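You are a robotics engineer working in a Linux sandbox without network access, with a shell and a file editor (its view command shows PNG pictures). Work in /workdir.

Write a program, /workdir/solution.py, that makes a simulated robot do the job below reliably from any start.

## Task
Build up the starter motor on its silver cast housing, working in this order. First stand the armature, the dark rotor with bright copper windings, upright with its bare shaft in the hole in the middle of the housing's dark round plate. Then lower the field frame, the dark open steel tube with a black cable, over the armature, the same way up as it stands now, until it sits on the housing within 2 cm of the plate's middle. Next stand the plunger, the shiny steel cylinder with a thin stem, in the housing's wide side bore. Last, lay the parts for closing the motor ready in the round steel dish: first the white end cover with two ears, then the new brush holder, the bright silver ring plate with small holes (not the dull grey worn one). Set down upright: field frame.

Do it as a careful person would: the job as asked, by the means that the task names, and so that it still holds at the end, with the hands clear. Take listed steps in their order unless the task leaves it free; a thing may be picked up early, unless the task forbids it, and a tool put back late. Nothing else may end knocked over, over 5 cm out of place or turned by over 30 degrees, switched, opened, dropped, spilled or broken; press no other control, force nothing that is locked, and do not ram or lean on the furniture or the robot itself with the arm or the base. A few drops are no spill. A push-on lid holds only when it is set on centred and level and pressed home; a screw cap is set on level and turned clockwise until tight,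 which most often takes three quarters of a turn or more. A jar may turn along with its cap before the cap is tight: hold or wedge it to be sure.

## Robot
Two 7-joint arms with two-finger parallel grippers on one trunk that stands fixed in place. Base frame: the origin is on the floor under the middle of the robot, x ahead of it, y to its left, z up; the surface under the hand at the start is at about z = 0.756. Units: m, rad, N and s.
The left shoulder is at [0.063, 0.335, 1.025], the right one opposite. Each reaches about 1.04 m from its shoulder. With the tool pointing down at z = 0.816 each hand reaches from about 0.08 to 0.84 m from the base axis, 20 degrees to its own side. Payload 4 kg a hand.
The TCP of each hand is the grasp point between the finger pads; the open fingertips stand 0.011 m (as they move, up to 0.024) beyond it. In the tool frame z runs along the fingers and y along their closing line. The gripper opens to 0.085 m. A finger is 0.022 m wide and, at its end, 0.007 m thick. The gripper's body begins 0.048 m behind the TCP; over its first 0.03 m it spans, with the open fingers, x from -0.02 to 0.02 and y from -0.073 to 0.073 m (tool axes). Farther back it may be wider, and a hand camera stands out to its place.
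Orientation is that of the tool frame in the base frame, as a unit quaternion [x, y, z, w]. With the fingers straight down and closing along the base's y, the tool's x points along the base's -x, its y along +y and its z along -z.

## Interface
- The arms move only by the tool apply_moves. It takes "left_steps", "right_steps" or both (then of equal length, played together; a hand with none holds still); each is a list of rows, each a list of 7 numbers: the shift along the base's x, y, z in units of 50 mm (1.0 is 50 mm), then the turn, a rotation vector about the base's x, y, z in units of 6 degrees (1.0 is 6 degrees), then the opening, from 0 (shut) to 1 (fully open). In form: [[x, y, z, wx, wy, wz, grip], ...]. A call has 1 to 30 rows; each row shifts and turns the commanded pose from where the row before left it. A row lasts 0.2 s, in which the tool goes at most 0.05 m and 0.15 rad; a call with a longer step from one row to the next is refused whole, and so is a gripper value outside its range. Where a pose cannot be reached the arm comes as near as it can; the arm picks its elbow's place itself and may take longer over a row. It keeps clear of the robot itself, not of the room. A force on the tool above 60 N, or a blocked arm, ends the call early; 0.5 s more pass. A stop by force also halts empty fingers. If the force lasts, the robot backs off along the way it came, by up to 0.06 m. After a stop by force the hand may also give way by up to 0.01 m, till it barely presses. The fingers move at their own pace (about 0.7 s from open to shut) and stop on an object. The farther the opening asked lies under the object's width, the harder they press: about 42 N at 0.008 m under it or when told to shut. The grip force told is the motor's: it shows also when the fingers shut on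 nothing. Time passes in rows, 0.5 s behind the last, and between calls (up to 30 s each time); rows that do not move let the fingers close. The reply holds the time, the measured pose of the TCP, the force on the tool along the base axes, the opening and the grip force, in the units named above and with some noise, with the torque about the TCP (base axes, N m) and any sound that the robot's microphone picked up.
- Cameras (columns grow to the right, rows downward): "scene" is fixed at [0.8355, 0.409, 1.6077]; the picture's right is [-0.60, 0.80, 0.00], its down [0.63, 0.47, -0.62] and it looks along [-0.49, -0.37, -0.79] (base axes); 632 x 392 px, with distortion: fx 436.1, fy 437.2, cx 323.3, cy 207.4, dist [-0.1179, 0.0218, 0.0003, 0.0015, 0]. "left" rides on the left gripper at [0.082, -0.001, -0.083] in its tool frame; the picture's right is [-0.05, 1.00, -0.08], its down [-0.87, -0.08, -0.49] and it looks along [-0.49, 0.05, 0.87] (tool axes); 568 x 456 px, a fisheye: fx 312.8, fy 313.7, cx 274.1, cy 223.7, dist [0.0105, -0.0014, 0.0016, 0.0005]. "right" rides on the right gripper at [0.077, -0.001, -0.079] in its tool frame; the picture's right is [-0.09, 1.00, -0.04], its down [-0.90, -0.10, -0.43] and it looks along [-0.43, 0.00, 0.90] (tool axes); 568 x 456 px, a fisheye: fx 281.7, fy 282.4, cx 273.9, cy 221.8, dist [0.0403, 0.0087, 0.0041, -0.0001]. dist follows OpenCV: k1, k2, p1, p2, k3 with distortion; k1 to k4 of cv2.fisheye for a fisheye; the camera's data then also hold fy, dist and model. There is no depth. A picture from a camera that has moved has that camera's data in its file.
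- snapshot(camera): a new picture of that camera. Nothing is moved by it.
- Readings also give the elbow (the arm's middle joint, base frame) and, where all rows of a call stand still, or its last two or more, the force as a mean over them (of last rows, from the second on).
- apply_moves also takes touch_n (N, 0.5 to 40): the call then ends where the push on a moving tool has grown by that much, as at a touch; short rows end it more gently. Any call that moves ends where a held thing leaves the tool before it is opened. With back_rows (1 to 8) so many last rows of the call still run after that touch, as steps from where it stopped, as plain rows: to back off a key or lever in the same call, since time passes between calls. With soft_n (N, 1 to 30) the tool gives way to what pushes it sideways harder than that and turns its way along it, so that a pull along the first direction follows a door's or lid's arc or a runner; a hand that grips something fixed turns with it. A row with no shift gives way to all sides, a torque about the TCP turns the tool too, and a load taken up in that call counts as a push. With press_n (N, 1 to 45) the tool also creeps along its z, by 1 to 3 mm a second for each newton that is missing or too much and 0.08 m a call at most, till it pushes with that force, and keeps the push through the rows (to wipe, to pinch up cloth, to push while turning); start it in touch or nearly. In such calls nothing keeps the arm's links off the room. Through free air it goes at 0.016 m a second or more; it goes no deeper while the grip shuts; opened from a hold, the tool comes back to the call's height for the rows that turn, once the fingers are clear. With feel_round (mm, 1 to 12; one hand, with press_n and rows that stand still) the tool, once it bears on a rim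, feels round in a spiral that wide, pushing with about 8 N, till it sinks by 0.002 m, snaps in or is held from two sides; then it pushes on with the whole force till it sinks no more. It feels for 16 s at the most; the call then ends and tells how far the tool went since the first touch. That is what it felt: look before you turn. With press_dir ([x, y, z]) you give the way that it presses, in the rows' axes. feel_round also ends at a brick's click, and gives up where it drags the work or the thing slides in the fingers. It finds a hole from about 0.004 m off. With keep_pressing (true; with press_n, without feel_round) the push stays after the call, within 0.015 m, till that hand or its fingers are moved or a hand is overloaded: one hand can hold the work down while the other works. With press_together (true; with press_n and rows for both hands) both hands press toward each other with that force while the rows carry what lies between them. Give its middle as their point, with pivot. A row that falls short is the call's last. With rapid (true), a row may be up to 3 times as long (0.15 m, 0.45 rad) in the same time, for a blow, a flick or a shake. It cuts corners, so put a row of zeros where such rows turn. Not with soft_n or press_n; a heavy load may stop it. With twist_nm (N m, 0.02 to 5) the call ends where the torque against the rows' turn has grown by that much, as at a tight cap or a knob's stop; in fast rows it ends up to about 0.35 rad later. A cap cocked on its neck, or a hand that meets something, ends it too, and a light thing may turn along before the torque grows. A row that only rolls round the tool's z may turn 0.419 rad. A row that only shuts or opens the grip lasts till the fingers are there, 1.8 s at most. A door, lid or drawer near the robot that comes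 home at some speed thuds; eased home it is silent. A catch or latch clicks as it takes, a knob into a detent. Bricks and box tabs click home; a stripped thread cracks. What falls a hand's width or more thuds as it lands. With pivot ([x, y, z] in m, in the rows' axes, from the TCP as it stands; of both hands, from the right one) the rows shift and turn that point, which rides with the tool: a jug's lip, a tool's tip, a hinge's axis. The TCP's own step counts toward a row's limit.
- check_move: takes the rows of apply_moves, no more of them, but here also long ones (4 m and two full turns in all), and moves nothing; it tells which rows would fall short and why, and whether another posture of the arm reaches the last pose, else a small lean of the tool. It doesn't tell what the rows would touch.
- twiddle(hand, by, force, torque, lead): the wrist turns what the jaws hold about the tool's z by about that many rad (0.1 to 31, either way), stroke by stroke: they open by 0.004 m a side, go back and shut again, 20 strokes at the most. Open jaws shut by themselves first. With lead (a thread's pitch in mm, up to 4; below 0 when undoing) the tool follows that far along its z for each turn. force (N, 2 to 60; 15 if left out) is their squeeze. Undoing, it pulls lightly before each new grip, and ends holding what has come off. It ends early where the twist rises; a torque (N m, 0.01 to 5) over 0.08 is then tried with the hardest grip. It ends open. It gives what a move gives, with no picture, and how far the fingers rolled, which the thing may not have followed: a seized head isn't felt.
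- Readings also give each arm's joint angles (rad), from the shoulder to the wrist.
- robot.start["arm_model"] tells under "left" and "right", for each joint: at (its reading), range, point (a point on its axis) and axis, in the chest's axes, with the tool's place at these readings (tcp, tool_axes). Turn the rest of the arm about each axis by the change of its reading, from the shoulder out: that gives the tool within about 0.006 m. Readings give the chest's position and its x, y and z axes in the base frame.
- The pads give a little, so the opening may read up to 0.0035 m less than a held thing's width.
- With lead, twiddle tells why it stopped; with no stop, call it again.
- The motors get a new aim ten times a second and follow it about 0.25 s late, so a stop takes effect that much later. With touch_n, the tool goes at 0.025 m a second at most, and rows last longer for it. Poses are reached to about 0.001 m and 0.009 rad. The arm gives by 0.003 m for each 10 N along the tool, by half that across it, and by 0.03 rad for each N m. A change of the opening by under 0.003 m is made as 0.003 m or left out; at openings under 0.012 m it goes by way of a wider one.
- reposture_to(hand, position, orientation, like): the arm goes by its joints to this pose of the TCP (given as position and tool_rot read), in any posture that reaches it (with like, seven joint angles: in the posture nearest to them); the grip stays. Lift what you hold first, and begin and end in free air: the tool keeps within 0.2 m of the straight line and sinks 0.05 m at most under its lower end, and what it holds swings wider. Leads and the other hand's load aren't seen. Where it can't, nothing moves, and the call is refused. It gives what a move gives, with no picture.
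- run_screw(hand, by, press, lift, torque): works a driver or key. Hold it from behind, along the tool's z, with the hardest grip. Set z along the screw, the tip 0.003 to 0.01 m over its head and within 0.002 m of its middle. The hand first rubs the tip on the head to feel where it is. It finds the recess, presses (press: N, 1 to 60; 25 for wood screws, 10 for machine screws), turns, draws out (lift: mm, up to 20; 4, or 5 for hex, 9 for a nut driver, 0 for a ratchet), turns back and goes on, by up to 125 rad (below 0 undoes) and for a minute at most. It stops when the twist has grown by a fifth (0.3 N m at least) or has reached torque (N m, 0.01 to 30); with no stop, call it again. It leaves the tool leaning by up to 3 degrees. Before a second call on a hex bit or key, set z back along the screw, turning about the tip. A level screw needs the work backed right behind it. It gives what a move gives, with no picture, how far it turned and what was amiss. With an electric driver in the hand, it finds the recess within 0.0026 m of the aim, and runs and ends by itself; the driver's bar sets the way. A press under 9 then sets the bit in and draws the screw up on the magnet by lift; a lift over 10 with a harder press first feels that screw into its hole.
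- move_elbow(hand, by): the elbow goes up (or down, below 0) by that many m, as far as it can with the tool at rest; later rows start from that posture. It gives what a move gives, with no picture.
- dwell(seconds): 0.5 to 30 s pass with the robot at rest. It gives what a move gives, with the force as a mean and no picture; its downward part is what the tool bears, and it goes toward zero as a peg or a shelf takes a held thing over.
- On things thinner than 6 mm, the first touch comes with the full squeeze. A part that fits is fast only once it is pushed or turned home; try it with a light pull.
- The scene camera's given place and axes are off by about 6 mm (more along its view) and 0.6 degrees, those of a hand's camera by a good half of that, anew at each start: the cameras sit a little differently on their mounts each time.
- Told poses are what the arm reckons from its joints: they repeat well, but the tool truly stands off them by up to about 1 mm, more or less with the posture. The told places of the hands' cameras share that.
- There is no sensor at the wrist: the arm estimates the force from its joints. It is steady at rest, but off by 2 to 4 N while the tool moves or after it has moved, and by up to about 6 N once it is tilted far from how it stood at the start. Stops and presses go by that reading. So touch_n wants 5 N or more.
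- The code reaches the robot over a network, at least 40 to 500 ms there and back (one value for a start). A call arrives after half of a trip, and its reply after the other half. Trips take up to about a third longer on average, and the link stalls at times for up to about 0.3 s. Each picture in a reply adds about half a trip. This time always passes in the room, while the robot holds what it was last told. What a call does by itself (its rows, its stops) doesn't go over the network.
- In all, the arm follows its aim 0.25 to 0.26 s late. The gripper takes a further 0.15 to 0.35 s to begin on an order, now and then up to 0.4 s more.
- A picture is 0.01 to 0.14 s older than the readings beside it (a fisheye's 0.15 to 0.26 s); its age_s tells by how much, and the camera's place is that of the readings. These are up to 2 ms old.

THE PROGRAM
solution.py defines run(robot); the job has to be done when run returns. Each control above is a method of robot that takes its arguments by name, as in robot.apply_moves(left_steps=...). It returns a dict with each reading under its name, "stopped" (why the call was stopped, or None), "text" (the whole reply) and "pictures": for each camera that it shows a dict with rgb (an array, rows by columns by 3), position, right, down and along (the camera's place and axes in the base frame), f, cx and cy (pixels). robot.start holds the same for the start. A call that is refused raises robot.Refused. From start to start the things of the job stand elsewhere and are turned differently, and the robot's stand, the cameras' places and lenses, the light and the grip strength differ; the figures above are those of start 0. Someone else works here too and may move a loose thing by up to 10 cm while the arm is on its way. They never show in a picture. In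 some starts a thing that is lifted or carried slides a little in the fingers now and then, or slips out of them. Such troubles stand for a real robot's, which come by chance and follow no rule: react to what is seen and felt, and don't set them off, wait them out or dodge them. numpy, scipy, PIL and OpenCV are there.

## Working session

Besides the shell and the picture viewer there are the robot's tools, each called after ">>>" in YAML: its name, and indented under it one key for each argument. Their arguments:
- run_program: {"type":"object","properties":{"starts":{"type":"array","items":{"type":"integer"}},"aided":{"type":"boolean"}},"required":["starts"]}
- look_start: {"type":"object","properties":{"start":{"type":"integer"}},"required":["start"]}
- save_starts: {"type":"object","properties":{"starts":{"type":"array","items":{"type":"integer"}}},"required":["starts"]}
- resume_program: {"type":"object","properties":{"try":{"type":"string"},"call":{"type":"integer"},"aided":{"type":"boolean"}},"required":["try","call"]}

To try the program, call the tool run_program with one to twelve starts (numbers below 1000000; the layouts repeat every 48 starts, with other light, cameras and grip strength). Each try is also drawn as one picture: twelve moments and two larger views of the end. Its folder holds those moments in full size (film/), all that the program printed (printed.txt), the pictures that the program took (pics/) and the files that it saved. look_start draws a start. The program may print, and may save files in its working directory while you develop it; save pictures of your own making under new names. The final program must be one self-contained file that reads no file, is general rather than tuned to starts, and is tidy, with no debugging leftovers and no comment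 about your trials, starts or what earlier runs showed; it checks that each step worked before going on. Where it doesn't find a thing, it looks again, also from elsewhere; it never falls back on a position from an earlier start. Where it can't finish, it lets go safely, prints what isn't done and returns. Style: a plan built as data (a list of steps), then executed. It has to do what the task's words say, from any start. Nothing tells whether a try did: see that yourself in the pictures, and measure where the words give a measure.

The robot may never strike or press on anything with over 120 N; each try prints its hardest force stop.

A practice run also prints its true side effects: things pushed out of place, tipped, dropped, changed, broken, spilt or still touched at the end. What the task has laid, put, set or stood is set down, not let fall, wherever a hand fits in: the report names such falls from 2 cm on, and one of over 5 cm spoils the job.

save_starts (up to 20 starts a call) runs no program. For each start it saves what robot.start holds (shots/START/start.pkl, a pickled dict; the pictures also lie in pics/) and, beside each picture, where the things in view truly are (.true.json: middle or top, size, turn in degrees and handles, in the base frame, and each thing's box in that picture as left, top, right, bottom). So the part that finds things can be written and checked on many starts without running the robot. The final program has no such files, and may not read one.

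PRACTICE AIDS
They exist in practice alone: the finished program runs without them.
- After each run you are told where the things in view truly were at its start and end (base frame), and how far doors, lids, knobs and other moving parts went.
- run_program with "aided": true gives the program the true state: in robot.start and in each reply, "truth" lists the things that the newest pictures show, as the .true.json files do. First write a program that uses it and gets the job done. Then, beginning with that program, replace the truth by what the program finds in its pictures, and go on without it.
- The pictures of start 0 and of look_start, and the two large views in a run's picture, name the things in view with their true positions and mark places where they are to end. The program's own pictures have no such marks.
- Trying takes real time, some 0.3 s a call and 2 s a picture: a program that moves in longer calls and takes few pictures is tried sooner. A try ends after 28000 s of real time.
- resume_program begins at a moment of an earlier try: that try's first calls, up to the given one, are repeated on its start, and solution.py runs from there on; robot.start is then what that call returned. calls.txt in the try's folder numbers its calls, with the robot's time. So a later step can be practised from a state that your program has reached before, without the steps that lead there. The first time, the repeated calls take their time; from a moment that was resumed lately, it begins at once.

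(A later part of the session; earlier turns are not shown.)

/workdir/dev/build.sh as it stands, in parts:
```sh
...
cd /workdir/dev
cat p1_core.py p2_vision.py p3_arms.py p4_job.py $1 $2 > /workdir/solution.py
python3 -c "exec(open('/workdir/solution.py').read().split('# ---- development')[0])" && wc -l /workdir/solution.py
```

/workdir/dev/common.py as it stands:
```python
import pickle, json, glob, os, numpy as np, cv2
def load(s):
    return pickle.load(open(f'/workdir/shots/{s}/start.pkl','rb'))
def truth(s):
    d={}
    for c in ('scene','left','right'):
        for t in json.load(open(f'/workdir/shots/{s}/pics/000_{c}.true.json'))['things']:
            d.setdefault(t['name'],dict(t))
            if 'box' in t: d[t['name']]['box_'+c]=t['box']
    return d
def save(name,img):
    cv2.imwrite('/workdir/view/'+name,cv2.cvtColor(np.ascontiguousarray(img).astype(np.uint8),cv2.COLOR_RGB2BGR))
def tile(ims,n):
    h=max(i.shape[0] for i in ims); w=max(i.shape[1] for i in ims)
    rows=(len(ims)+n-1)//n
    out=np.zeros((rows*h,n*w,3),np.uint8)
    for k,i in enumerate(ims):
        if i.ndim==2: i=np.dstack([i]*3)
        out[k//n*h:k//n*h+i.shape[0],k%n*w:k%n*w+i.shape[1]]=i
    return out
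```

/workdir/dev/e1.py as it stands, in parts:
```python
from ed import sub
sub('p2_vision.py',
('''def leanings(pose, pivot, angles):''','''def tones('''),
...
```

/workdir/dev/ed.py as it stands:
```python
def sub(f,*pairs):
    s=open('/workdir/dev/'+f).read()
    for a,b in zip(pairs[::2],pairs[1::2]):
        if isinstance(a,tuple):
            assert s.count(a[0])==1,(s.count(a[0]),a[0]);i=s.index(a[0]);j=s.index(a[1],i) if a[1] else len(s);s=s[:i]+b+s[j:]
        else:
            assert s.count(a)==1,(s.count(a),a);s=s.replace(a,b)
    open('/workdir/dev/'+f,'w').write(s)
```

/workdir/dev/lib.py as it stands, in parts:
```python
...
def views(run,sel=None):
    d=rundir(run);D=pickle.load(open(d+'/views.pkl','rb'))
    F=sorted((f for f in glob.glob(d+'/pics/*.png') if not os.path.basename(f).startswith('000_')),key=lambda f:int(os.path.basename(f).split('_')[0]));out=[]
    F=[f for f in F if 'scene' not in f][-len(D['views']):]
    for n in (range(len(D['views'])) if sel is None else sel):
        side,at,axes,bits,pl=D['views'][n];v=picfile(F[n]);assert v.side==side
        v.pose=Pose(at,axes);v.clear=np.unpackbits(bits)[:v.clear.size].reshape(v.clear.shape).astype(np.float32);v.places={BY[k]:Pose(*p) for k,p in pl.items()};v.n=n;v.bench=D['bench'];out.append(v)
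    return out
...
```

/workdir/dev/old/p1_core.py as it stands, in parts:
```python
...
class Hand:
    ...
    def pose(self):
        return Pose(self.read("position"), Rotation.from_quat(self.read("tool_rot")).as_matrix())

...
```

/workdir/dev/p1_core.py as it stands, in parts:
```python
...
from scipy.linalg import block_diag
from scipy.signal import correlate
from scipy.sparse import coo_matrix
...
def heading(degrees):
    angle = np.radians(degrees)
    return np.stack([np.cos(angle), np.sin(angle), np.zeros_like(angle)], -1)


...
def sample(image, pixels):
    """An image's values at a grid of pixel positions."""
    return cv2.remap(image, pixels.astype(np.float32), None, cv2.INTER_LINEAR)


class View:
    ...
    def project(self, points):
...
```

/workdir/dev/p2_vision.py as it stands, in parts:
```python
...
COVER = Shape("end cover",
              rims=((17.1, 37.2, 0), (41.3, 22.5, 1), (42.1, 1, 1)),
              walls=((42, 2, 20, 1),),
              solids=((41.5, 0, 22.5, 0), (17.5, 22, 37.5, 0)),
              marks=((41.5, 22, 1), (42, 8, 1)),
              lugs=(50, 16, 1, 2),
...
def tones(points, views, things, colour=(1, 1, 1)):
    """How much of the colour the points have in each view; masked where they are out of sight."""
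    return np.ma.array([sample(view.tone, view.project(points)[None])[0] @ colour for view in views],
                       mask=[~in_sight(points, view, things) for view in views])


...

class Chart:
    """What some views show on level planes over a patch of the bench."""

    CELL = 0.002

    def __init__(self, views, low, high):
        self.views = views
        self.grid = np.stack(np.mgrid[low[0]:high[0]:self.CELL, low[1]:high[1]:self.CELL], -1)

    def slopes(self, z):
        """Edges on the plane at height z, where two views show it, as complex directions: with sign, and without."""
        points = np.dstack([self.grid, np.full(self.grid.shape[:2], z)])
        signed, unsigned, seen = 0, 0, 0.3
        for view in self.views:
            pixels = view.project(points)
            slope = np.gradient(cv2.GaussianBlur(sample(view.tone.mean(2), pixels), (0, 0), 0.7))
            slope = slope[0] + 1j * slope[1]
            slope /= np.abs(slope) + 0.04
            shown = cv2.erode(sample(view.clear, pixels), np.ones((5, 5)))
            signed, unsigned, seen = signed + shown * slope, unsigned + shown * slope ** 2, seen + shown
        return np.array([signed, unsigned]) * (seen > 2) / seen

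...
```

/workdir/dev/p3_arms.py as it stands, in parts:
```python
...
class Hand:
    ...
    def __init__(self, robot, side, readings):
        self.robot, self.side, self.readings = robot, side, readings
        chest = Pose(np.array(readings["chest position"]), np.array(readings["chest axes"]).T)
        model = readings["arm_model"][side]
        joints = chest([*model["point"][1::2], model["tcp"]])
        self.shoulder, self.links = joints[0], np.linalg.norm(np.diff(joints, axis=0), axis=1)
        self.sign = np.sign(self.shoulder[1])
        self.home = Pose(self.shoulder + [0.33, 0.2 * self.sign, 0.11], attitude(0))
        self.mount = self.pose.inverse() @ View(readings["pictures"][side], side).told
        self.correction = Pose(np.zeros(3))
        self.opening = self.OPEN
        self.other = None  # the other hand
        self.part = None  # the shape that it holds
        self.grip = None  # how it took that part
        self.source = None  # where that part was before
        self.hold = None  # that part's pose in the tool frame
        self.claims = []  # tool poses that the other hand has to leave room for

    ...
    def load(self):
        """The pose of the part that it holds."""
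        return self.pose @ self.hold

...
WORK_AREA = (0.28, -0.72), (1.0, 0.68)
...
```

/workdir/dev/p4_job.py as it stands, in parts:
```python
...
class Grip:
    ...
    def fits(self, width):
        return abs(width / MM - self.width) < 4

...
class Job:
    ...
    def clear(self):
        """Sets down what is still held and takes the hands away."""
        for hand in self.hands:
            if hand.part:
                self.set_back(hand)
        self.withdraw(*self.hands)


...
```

View /workdir/view/a.png

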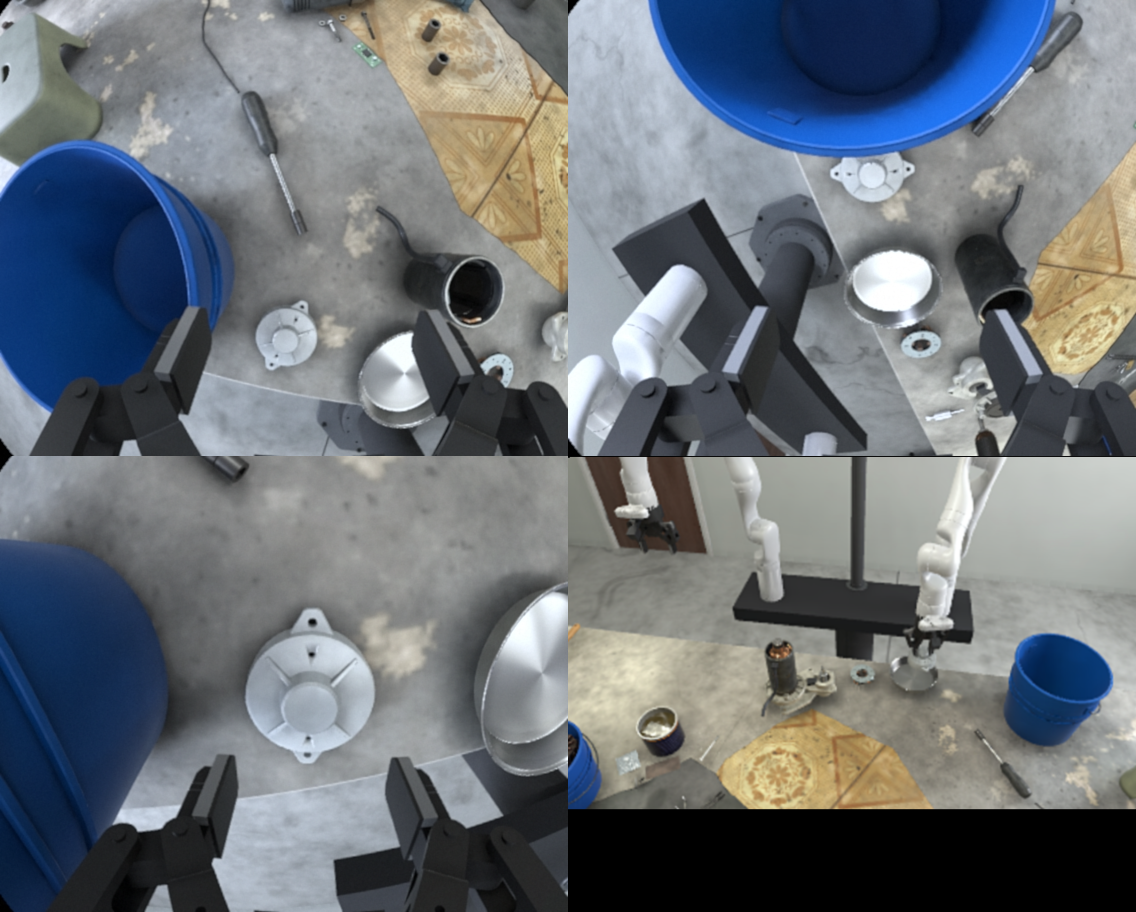

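```bash
cd /workdir/dev && ls ../runs | tr '\n' ' '; cat > t17.py <<'E'
from lib import *
from scipy.optimize import minimize
def blue(v):
    r,g,b=np.moveaxis(v.tone,-1,0); return cv2.GaussianBlur(np.clip((b-r-.25)/.4,0,1).astype(np.float32),(0,0),1)
for run in sys.argv[1:]:
    V=views(run,range(7));B=[blue(v) for v in V];b=V[0].bench
    def sil(v,p):
        x,y,h,r,r0=p
        ring=heading(np.arange(0,360,6))
        pts=np.vstack([np.array([x,y,b+h*t])+(r0+(r-r0)*t)*ring for t in np.linspace(0,1,8)])
        m=np.zeros(v.clear.shape,np.uint8)
        px=v.project(pts).reshape(8,-1,2)
        for k in range(7):
            for i in range(60):
                q=np.array([px[k,i],px[k,(i+1)%60],px[k+1,(i+1)%60],px[k+1,i]])
                cv2.fillConvexPoly(m,(q*16).astype(np.int32),255,cv2.LINE_8,4)
        cv2.fillPoly(m,[(px[0]*16).astype(np.int32)],255,cv2.LINE_8,4)
        return m/255.
    def cost(p): return sum(np.sum(np.abs(sil(V[i],p)-B[i])*V[i].clear) for i in (0,1,2,3,4,5,6))/1e4
    best=min(((cost(p),p) for p in [(x,y,.25,.13,.1) for x in (.45,.52,.59) for y in (.6,.67,.74)]))[1]
    r=minimize(cost,best,method='Nelder-Mead',options=dict(xatol=5e-4,fatol=1e-3,maxfev=350,initial_simplex=np.vstack([best,np.array(best)+.02*np.eye(5)])))
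    print(run,r.x*1000,round(r.fun,2),'cover',V[0].places.get(COVER) or truth(int(run.split('start')[1])%48)['end cover']['centre'],flush=True)
save('a.png',tile([np.clip(V[i].rgb*(1-.3*sil(V[i],r.x)[...,None]*[0,1,1])+sil(V[i],r.x)[...,None]*[80,0,0],0,255) for i in (0,1,3,4,5,6)],3))
E
python3 t17.py 035_start97 035_start98 035_start100 035_start107 035_start106
```

```text
004_start0 005_start0 006_start0 007_start0 008_start0 009_start0 009_start16 009_start21 009_start3 010_start3 011_start3 012_start3 013_start0 013_start2 013_start21 013_start26 013_start3 013_start5 014_start2 014_start21 015_start21 016_start2 016_start21 017_start21 018_start21 019_start21 020_start0 020_start21 020_start25 021_start0 022_start25 023_start25 024_start25 025_start25 026_start25 027_start16 027_start21 027_start26 027_start3 028_start20 028_start22 028_start37 028_start42 028_start5 028_start8 029_start5 030_start5 031_start13 031_start20 031_start5 031_start8 032_start5 033_start20 034_start20 035_start100 035_start102 035_start103 035_start105 035_start106 035_start107 035_start97 035_start98 035_start97 [554.2 670.7 234.1 129.1  89.3] 0.51 cover [0.622, 0.277, 0.783]
035_start98 [598.  598.  242.4 134.5 102.3] 0.69 cover [0.722, 0.231, 0.774]
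035_start100 [571.7 629.2 228.2 127.5  88.8] 0.65 cover [0.647, 0.194, 0.785]
035_start107 [457.2 653.9 252.  137.1  97. ] 0.82 cover [0.642, 0.312, 0.783]
035_start106 [539.9 614.3 226.1 122.8  93. ] 0.68 cover [0.488, 0.427, 0.786]
```

View /workdir/view/a.png

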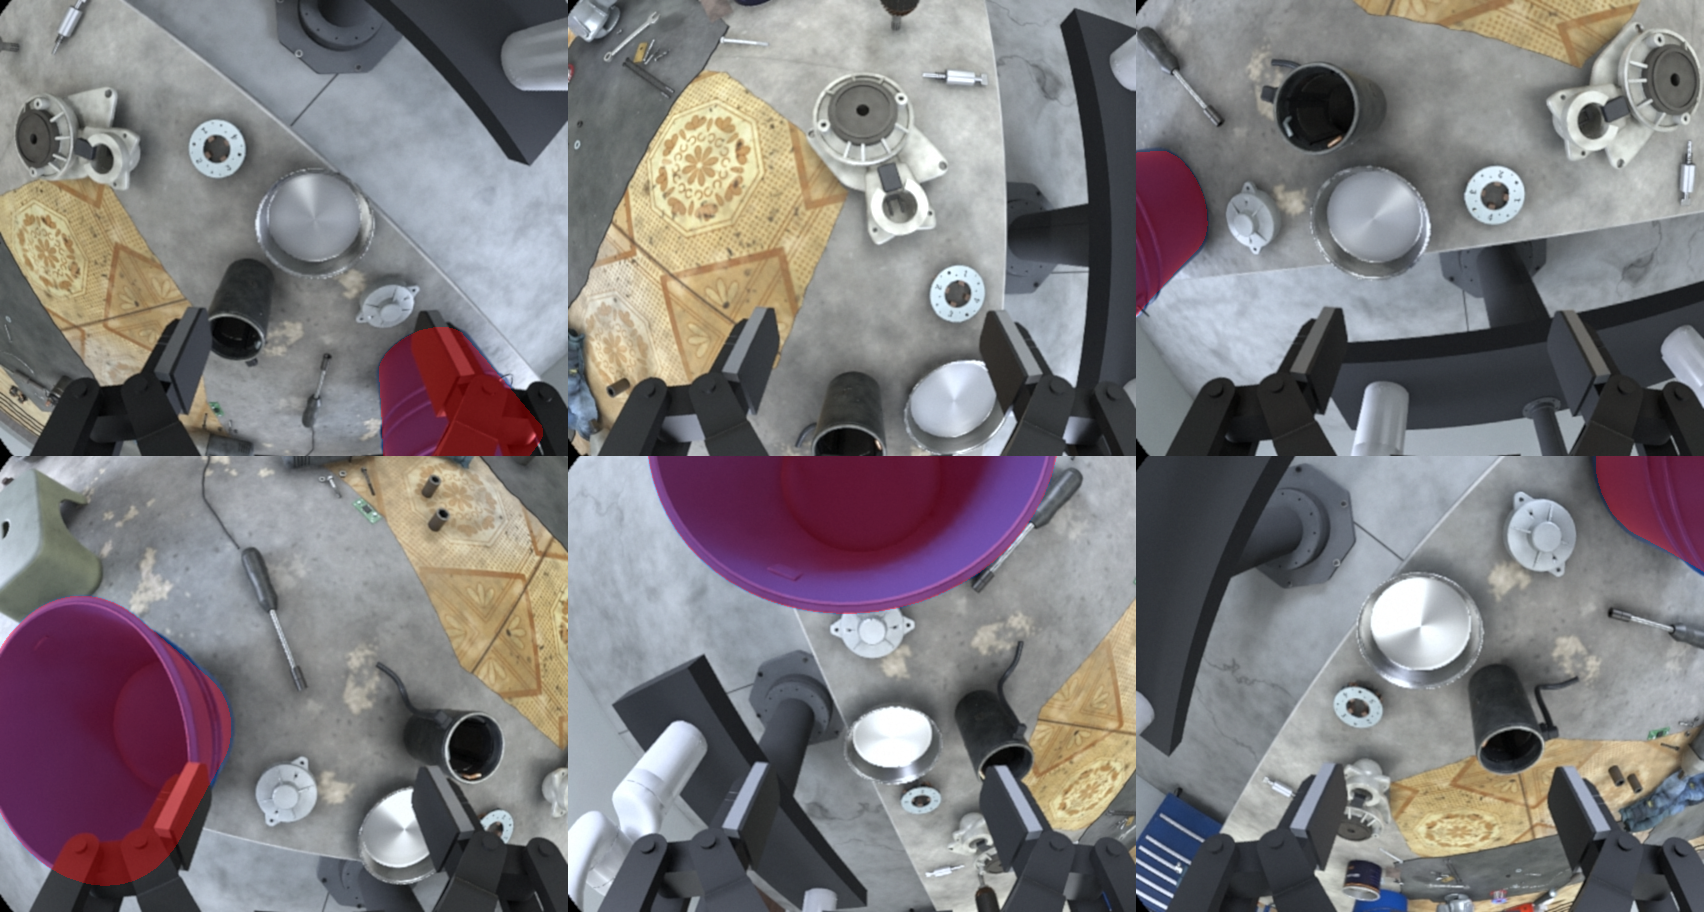

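```bash
cd /workdir/dev && python3 - <<'E'
from ed import sub
sub('p2_vision.py','''    def slopes(self, z):
        """Edges on the plane at height z, where two views show it, as complex directions: with sign, and without."""
        points = np.dstack([self.grid, np.full(self.grid.shape[:2], z)])
        signed, unsigned, seen = 0, 0, 0.3
        for view in self.views:
            pixels = view.project(points)
''','''    def plane(self, z):
        return np.dstack([self.grid, np.full(self.grid.shape[:2], z)])

    def blue_spots(self, z):
        """Where all views that show the plane at height z, two at least, see a strong blue."""
        points = self.plane(z)[::4, ::4].reshape(-1, 3)
        seen = tones(points, self.views, (), (-1, 0, 1))
        return points[(seen.count(0) > 1) & (seen.filled(np.inf).min(0) > 0.45), :2]

    def slopes(self, z):
        """Edges on the plane at height z, where two views show it, as complex directions: with sign, and without."""
        signed, unsigned, seen = 0, 0, 0.3
        for view in self.views:
            pixels = view.project(self.plane(z))
''')
E
cat > t18.py <<'E'
from lib import *
ims=[]
for d in sorted(glob.glob('/workdir/runs/0*/views.pkl')):
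    run=d.split('/')[-2]
    if run[:3] not in ('027','028','031','035'): continue
    try: V=views(run,range(14))
    except Exception as e: print(run,e);continue
    t=time.time();c=Chart(V,*WORK_AREA);P=c.blue_spots(V[0].bench+.23);t=time.time()-t
    pl=c.plane(V[0].bench)[::2,::2]
    im=np.ma.median(np.ma.array([sample(v.rgb,v.project(pl)) for v in V],mask=[np.dstack([sample(v.clear,v.project(pl))<.99]*3) for v in V]),0).filled(0).astype(np.uint8)
    for p in P:
        i,j=((p-WORK_AREA[0])/.004).astype(int);im[i,j]=(255,0,0)
    im=im[::-1,::-1].copy();cv2.putText(im,run,(100,12),0,.4,(255,255,0));ims.append(im)
    print(run,len(P),P[P[:,1]>0,1].min(initial=9).round(3),P[P[:,1]<0,1].max(initial=-9).round(3),round(t,2))
save('a.png',tile(ims,5))
n=[]
for s in range(60):
    r=np.log(load(s)['pictures']['scene']['rgb']+30.);n.append(int(((r[...,2]-r[...,0])[:,450:]>.45).sum()))
print(n)
E
python3 t18.py; grep -h -A9 "GRIP brush" ../runs/0{27,28,31,35}*/log.txt | grep -o " w[0-9.]* " | tr -d '\n'; echo; for r in ../runs/0{27,28,31,35}*; do awk '/GRIP brush/{p=1} p&&/foot/{print; exit}' $r/log.txt | grep -o " w[0-9.]* " | tr -d '\n'; done
```

```text
027_start16 195 0.512 -9.0 0.03
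027_start21 336 0.424 -9.0 0.02
027_start26 64 0.536 -0.528 0.02
027_start3 36 9.0 -0.32 0.02
028_start20 22 0.552 -0.504 0.02
028_start22 14 0.576 -0.488 0.02
028_start37 408 0.432 -9.0 0.02
028_start42 50 0.544 -9.0 0.02
028_start5 74 0.528 -0.464 0.02
028_start8 53 0.544 -9.0 0.02
031_start13 77 0.512 -0.496 0.02
031_start20 20 0.544 -0.504 0.02
031_start5 79 0.528 -0.464 0.02
031_start8 45 0.544 -9.0 0.02
035_start100 85 0.504 -0.544 0.02
035_start102 43 0.544 -9.0 0.02
035_start103 0 9.0 -9.0 0.02
035_start105 43 0.576 -0.296 0.02
035_start106 117 0.504 -9.0 0.02
035_start107 82 0.536 -0.32 0.02
035_start97 42 0.544 -0.496 0.02
035_start98 181 0.464 -9.0 0.02
[11682, 9190, 11183, 8823, 9246, 7423, 9000, 5519, 16386, 10068, 12560, 11185, 5706, 6937, 9665, 9899, 109, 8409, 12273, 13234, 7596, 7200, 9171, 5963, 9791, 18207, 0, 8565, 10222, 265, 15226, 934, 8545, 9819, 10697, 14642, 8307, 7725, 13222, 93, 16965, 10048, 6020, 8969, 11677, 6443, 3034, 0, 3870, 5859, 12596, 1458, 3043, 13626, 15590, 8991, 11231, 11089, 2467, 12686]
 w84.8  w84.8  w84.8  w80.8  w74.0  w74.0  w84.8  w84.8  w84.8  w80.8  w71.2  w71.2  w85.2  w85.2  w85.2  w81.3  w73.3  w73.3  w85.2  w85.2  w85.2  w81.1  w75.1  w75.1  w85.1  w85.1  w85.1  w81.3  w72.0  w72.0  w85.1  w85.1  w85.1  w81.3  w75.2  w75.2  w85.2  w85.2  w85.2  w81.3  w75.1  w75.1  w84.8  w84.8  w84.8  w80.9  w75.1  w75.1  w85.2  w85.2  w85.2  w81.3  w75.1  w74.4  w85.3  w85.3  w85.3  w81.4  w74.5  w74.5  w85.3  w85.3  w85.3  w81.2  w74.5  w74.5  w85.2  w85.2  w85.2  w81.3  w75.1  w75.1  w85.2  w85.2  w85.2  w83.6  w83.6  w85.2  w85.2  w85.5  w83.6  w83.6  w85.2  w85.2  w85.2  w81.3  w74.7  w74.7  w85.3  w85.3  w85.3  w81.4  w71.6  w71.6  w85.3  w85.3  w85.3  w81.1  w75.1  w75.1  w85.3  w85.3  w85.3  w81.1  w74.9  w74.9  w85.1  w85.1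  w85.1  w81.2  w74.8  w60.5  w85.1  w85.1  w85.1  w81.2  w70.8  w85.1  w85.1  w85.1  w81.2  w72.8  w72.8  w85.3  w85.3  w85.3  w81.3  w70.8  w85.3  w85.3  w85.3  w81.3  w75.2  w75.2  w85.1  w85.1  w85.1  w81.2  w74.8  w74.8  w85.1  w85.1  w85.1  w81.2  w74.4  w74.4  w85.3  w85.3  w85.3  w81.3  w73.2  w73.2  w85.2  w85.2  w85.2  w81.1  w73.7  w73.7 
 w74.0  w73.3  w75.1  w71.2  w75.2  w75.1  w75.1  w74.4  w74.5  w74.5  w74.7  w71.6  w74.9  w72.8  w75.2  w74.8  w74.4  w72.9  w73.2 
```

View /workdir/view/a.png

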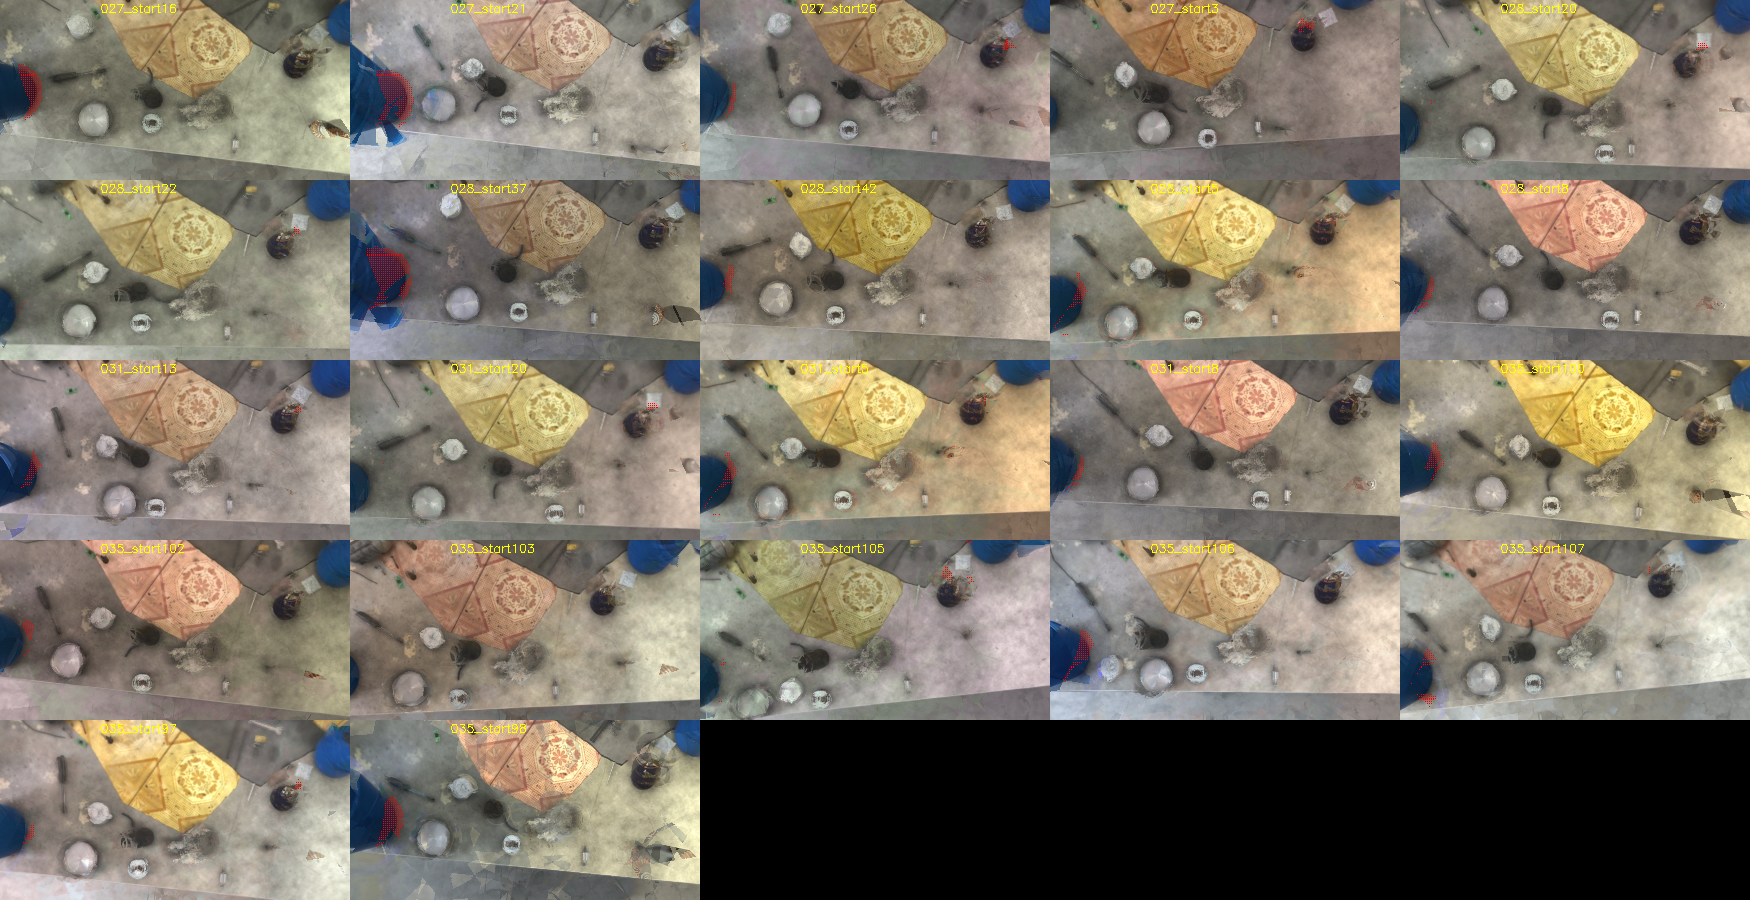

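```bash
cd /workdir/dev && python3 t17.py 027_start16 027_start21 028_start37 028_start5 031_start13 035_start102 035_start105 > /tmp/fits.txt; cat /tmp/fits.txt; cat > t18.py <<'E'
from lib import *
import re
F={'035_start97':[554.2,670.7,234.1,129.1],'035_start98':[598,598,242.4,134.5],'035_start100':[571.7,629.2,228.2,127.5],'035_start107':[457.2,653.9,252,137.1],'035_start106':[539.9,614.3,226.1,122.8]}
for l in open('/tmp/fits.txt'): F[l.split()[0]]=[float(x) for x in l.split('[')[1].split(']')[0].split()][:4]
for run,(x,y,h,r) in F.items():
    V=views(run,range(14));c=Chart(V,*WORK_AREA);out=f'{run} near {y-r:.0f}'
    for z in (.06,.1,.14,.18):
        P=c.blue_spots(V[0].bench+z)*1000;Q=P[P[:,1]<0];P=P[P[:,1]>0]
        rim=(np.array([x,y,0])+r*heading(np.arange(200,341,5)))[:,:2]
        near=P[P[:,1]<y-r/3]
        out+=f' | under {cdist(rim,P).min(1).max():.0f} over {(np.linalg.norm(near-[x,y],axis=1)-r).max():.0f} q{len(Q)} {Q[:,0].min(initial=999):.0f}' if len(near) else ' | none'
    print(out)
E
python3 t18.py
```

```text
027_start16 [630.  629.5 223.8 124.4  87.5] 0.72 cover [0.882, 0.356, 0.784]
027_start21 [599.7 550.3 231.9 128.   94.5] 0.77 cover [0.719, 0.187, 0.78]
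028_start37 [603.9 560.  237.8 131.8  94.2] 0.89 cover [0.889, 0.272, 0.779]
028_start5 [511.4 650.8 247.1 128.6  95.4] 0.88 cover [0.642, 0.302, 0.772]
031_start13 [538.1 632.9 231.  128.1  90. ] 0.74 cover [0.649, 0.245, 0.771]
035_start102 [591.  720.6 254.  153.2 108.3] 1.1 cover [0.681, 0.263, 0.785]
035_start105 [437.9 701.3 253.2 135.8  98. ] 1.0 cover [0.398, 0.305, 0.773]
035_start97 near 542 | under 36 over -7 q217 768 | under 25 over -2 q176 752 | under 30 over -2 q124 744 | under 58 over 9 q69 736
035_start98 near 464 | under 32 over -12 q240 848 | under 29 over -7 q176 816 | under 29 over 16 q58 824 | under 33 over 10 q4 808
035_start100 near 502 | under 40 over -23 q154 792 | under 28 over -10 q116 776 | under 50 over 8 q59 768 | under 91 over 7 q27 760
035_start107 near 517 | under 42 over -2 q90 928 | under 27 over 3 q128 912 | under 32 over 9 q83 888 | under 45 over 19 q22 880
035_start106 near 491 | under 26 over -4 q133 880 | under 21 over 7 q44 864 | under 14 over 14 q8 848 | under 57 over 11 q0 999
027_start16 near 505 | under 35 over -20 q133 808 | under 37 over -14 q75 800 | under 25 over -6 q33 792 | under 14 over 4 q4 784
027_start21 near 422 | under 34 over -14 q198 832 | under 26 over -1 q122 824 | under 16 over 10 q54 808 | under 17 over 8 q20 792
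028_start37 near 428 | under 36 over -21 q85 848 | under 26 over -3 q35 832 | under 17 over 8 q11 824 | under 16 over 7 q0 999
028_start5 near 522 | under 35 over 0 q201 896 | under 24 over 13 q180 872 | under 16 over 17 q120 864 | under 38 over 13 q41 848
031_start13 near 505 | under 35 over -17 q133 840 | under 23 over -4 q85 832 | under 47 over 7 q108 816 | under 58 over 4 q48 808
035_start102 near 567 | under 49 over -29 q225 808 | under 39 over -7 q102 784 | under 38 over 1 q39 784 | under 66 over 15 q3 760
035_start105 near 566 | under 44 over -20 q171 888 | under 62 over -10 q140 880 | under 65 over -6 q89 888 | under 71 over 3 q67 856
```

```bash
cd /workdir/dev && cat >> t18.py <<'E'
print()
for run,(x,y,h,r) in F.items():
    V=views(run,range(14));c=Chart(V,*WORK_AREA);out=f'{run:13s}'
    for z in (.1,.125):
        P=c.blue_spots(V[0].bench+z)*1000
        pts=(np.array([x,y,0])+(r+55)*heading(np.arange(210,331,20)))[:,:2]
        out+=f' | {(cdist(pts,P).min(1)-55).round().astype(int)}'
    print(out)
E
python3 t18.py | tail -12
```

```text
035_start97   | [20  3  9 11 16 23 21] | [16  3  9 10  2 16 14]
035_start98   | [15  7 16 17 20 21 19] | [ 0  0 11 17 15 16 12]
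035_start100  | [23 13 15 18 20 24 21] | [15 -3  0 10 13 13 14]
035_start107  | [26 14 -2  4 24 10 19] | [19 10 -6 -4 20  3  9]
035_start106  | [16 -2  2 13 18 19 19] | [13 -2 -6 11 11 13 12]
027_start16   | [17 14 16 23 21 22 24] | [14 14 12 15 13 17 13]
027_start21   | [22  5  7 26 18 22 17] | [14 -4 -1 18 11 13 11]
028_start37   | [21  4 17 20 14 22 21] | [14 -1  9 20 12 15 13]
028_start5    | [ 17   2 -13   3  17  19  23] | [ 13  -2 -13  -2  13  18  13]
031_start13   | [22  6 12 23 20 21 18] | [15  1  4 15 13 15 11]
035_start102  | [11 17 20 25 19 21 32] | [16 11  9 10  8 16 19]
035_start105  | [26 16 15 19 22 22 37] | [20  9 13 19 18 17 29]
```

```bash
cd /workdir/dev && python3 - <<'E'
from ed import sub
sub('p2_vision.py',('    def plane(self, z):','    def slopes(self, z):'),'',
'''        signed, unsigned, seen = 0, 0, 0.3
        for view in self.views:
            pixels = view.project(self.plane(z))
''','''        points = np.dstack([self.grid, np.full(self.grid.shape[:2], z)])
        signed, unsigned, seen = 0, 0, 0.3
        for view in self.views:
            pixels = view.project(points)
''',
'''class Chart:
''','''def find_pail(views, bench):
    """The middle and the radius of the blue pail's rim: the cone that best covers what the views show blue."""
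    sightings, levels = [], np.linspace(0, 1, 6)[:, None]
    for view in views:
        cells = 12 * np.argwhere(view.clear[::12, ::12])
        rays = view.rays(cells[:, ::-1]) @ view.pose.axes.T
        slope = rays[:, :2] / np.minimum(rays[:, 2:], -0.01)
        foot = view.pose.at[:2] + slope * (bench - view.pose.at[2])
        sightings.append(np.vstack([foot.T, slope.T, view.tone[tuple(cells.T)] @ [-1, 0, 1] > 0.45]))
    x, y, slope_x, slope_y, blue = np.hstack(sightings)

    def misfit(pail):
        z, radius = 1.84 * pail[2] * levels, pail[2] * (0.73 + 0.27 * levels)
        outside = np.min(np.hypot(x + slope_x * z - pail[0], y + slope_y * z - pail[1]) - radius, 0)
        return np.mean(np.abs(np.clip(0.5 - outside / 0.008, 0, 1) - blue)) + 3 * (pail[2] - 0.13) ** 2

    return brute(misfit, np.s_[0.35:0.8:0.06, 0.5:0.9:0.06, 0.125:0.14:0.01])


class Chart:
''')
sub('p1_core.py','from scipy.signal','from scipy.optimize import brute\nfrom scipy.signal')
E
sed -i '/^for run,(x,y,h,r) in F.items/,$d' t18.py; cat >> t18.py <<'E'
for d in sorted(glob.glob('/workdir/runs/0*/views.pkl')):
    run=d.split('/')[-2]
    if run[:3] not in ('027','028','031','035'): continue
    V=views(run,range(14));t=time.time();p=find_pail(V,V[0].bench)*1000
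    print(run,p,F.get(run),round(p[1]-p[2]),run in F and round(F[run][1]-F[run][3]),round(time.time()-t,1))
E
python3 t18.py; grep -n "def slopes" -B6 -A6 p2_vision.py
```

```text
027_start16 [628.3 629.4 123.1] [630.0, 629.5, 223.8, 124.4] 506 505 0.2
027_start21 [600.  549.4 126.9] [599.7, 550.3, 231.9, 128.0] 422 422 0.2
027_start26 [616.9 664.2 133.6] None 531 False 0.2
027_start3 [546.4 749.  129.4] None 620 False 0.2
028_start20 [490.9 698.3 127.4] None 571 False 0.2
028_start22 [467.9 723.4 131.5] None 592 False 0.2
028_start37 [604.2 559.  130.3] [603.9, 560.0, 237.8, 131.8] 429 428 0.2
028_start42 [577.  671.1 121.8] None 549 False 0.2
028_start5 [508.7 652.5 131.2] [511.4, 650.8, 247.1, 128.6] 521 522 0.2
028_start8 [572.9 671.2 130.4] None 541 False 0.2
031_start13 [537.8 633.2 127.6] [538.1, 632.9, 231.0, 128.1] 506 505 0.2
031_start20 [490.4 697.8 128. ] None 570 False 0.2
031_start5 [509.  653.5 132.1] None 521 False 0.2
031_start8 [571.3 671.1 130.2] None 541 False 0.2
035_start100 [571.3 628.4 125.9] [571.7, 629.2, 228.2, 127.5] 502 502 0.2
035_start102 [592.5 687.3 133.4] [591.0, 720.6, 254.0, 153.2] 554 567 0.2
035_start103 [451.  746.2 129.4] None 617 False 0.2
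035_start105 [435.5 697.7 132.1] [437.9, 701.3, 253.2, 135.8] 566 566 0.2
035_start106 [541.4 613.9 123.3] [539.9, 614.3, 226.1, 122.8] 491 491 0.2
035_start107 [454.2 649.1 133.9] [457.2, 653.9, 252, 137.1] 515 517 0.2
035_start97 [553.4 671.  128.9] [554.2, 670.7, 234.1, 129.1] 542 542 0.2
035_start98 [597.9 593.6 132.4] [598, 598, 242.4, 134.5] 461 464 0.2
267-    CELL = 0.002
268-
269-    def __init__(self, views, low, high):
270-        self.views = views
271-        self.grid = np.stack(np.mgrid[low[0]:high[0]:self.CELL, low[1]:high[1]:self.CELL], -1)
272-
273:    def slopes(self, z):
274-        """Edges on the plane at height z, where two views show it, as complex directions: with sign, and without."""
275-        points = np.dstack([self.grid, np.full(self.grid.shape[:2], z)])
276-        signed, unsigned, seen = 0, 0, 0.3
277-        for view in self.views:
278-            pixels = view.project(points)
279-            slope = np.gradient(cv2.GaussianBlur(sample(view.tone.mean(2), pixels), (0, 0), 0.7))
```

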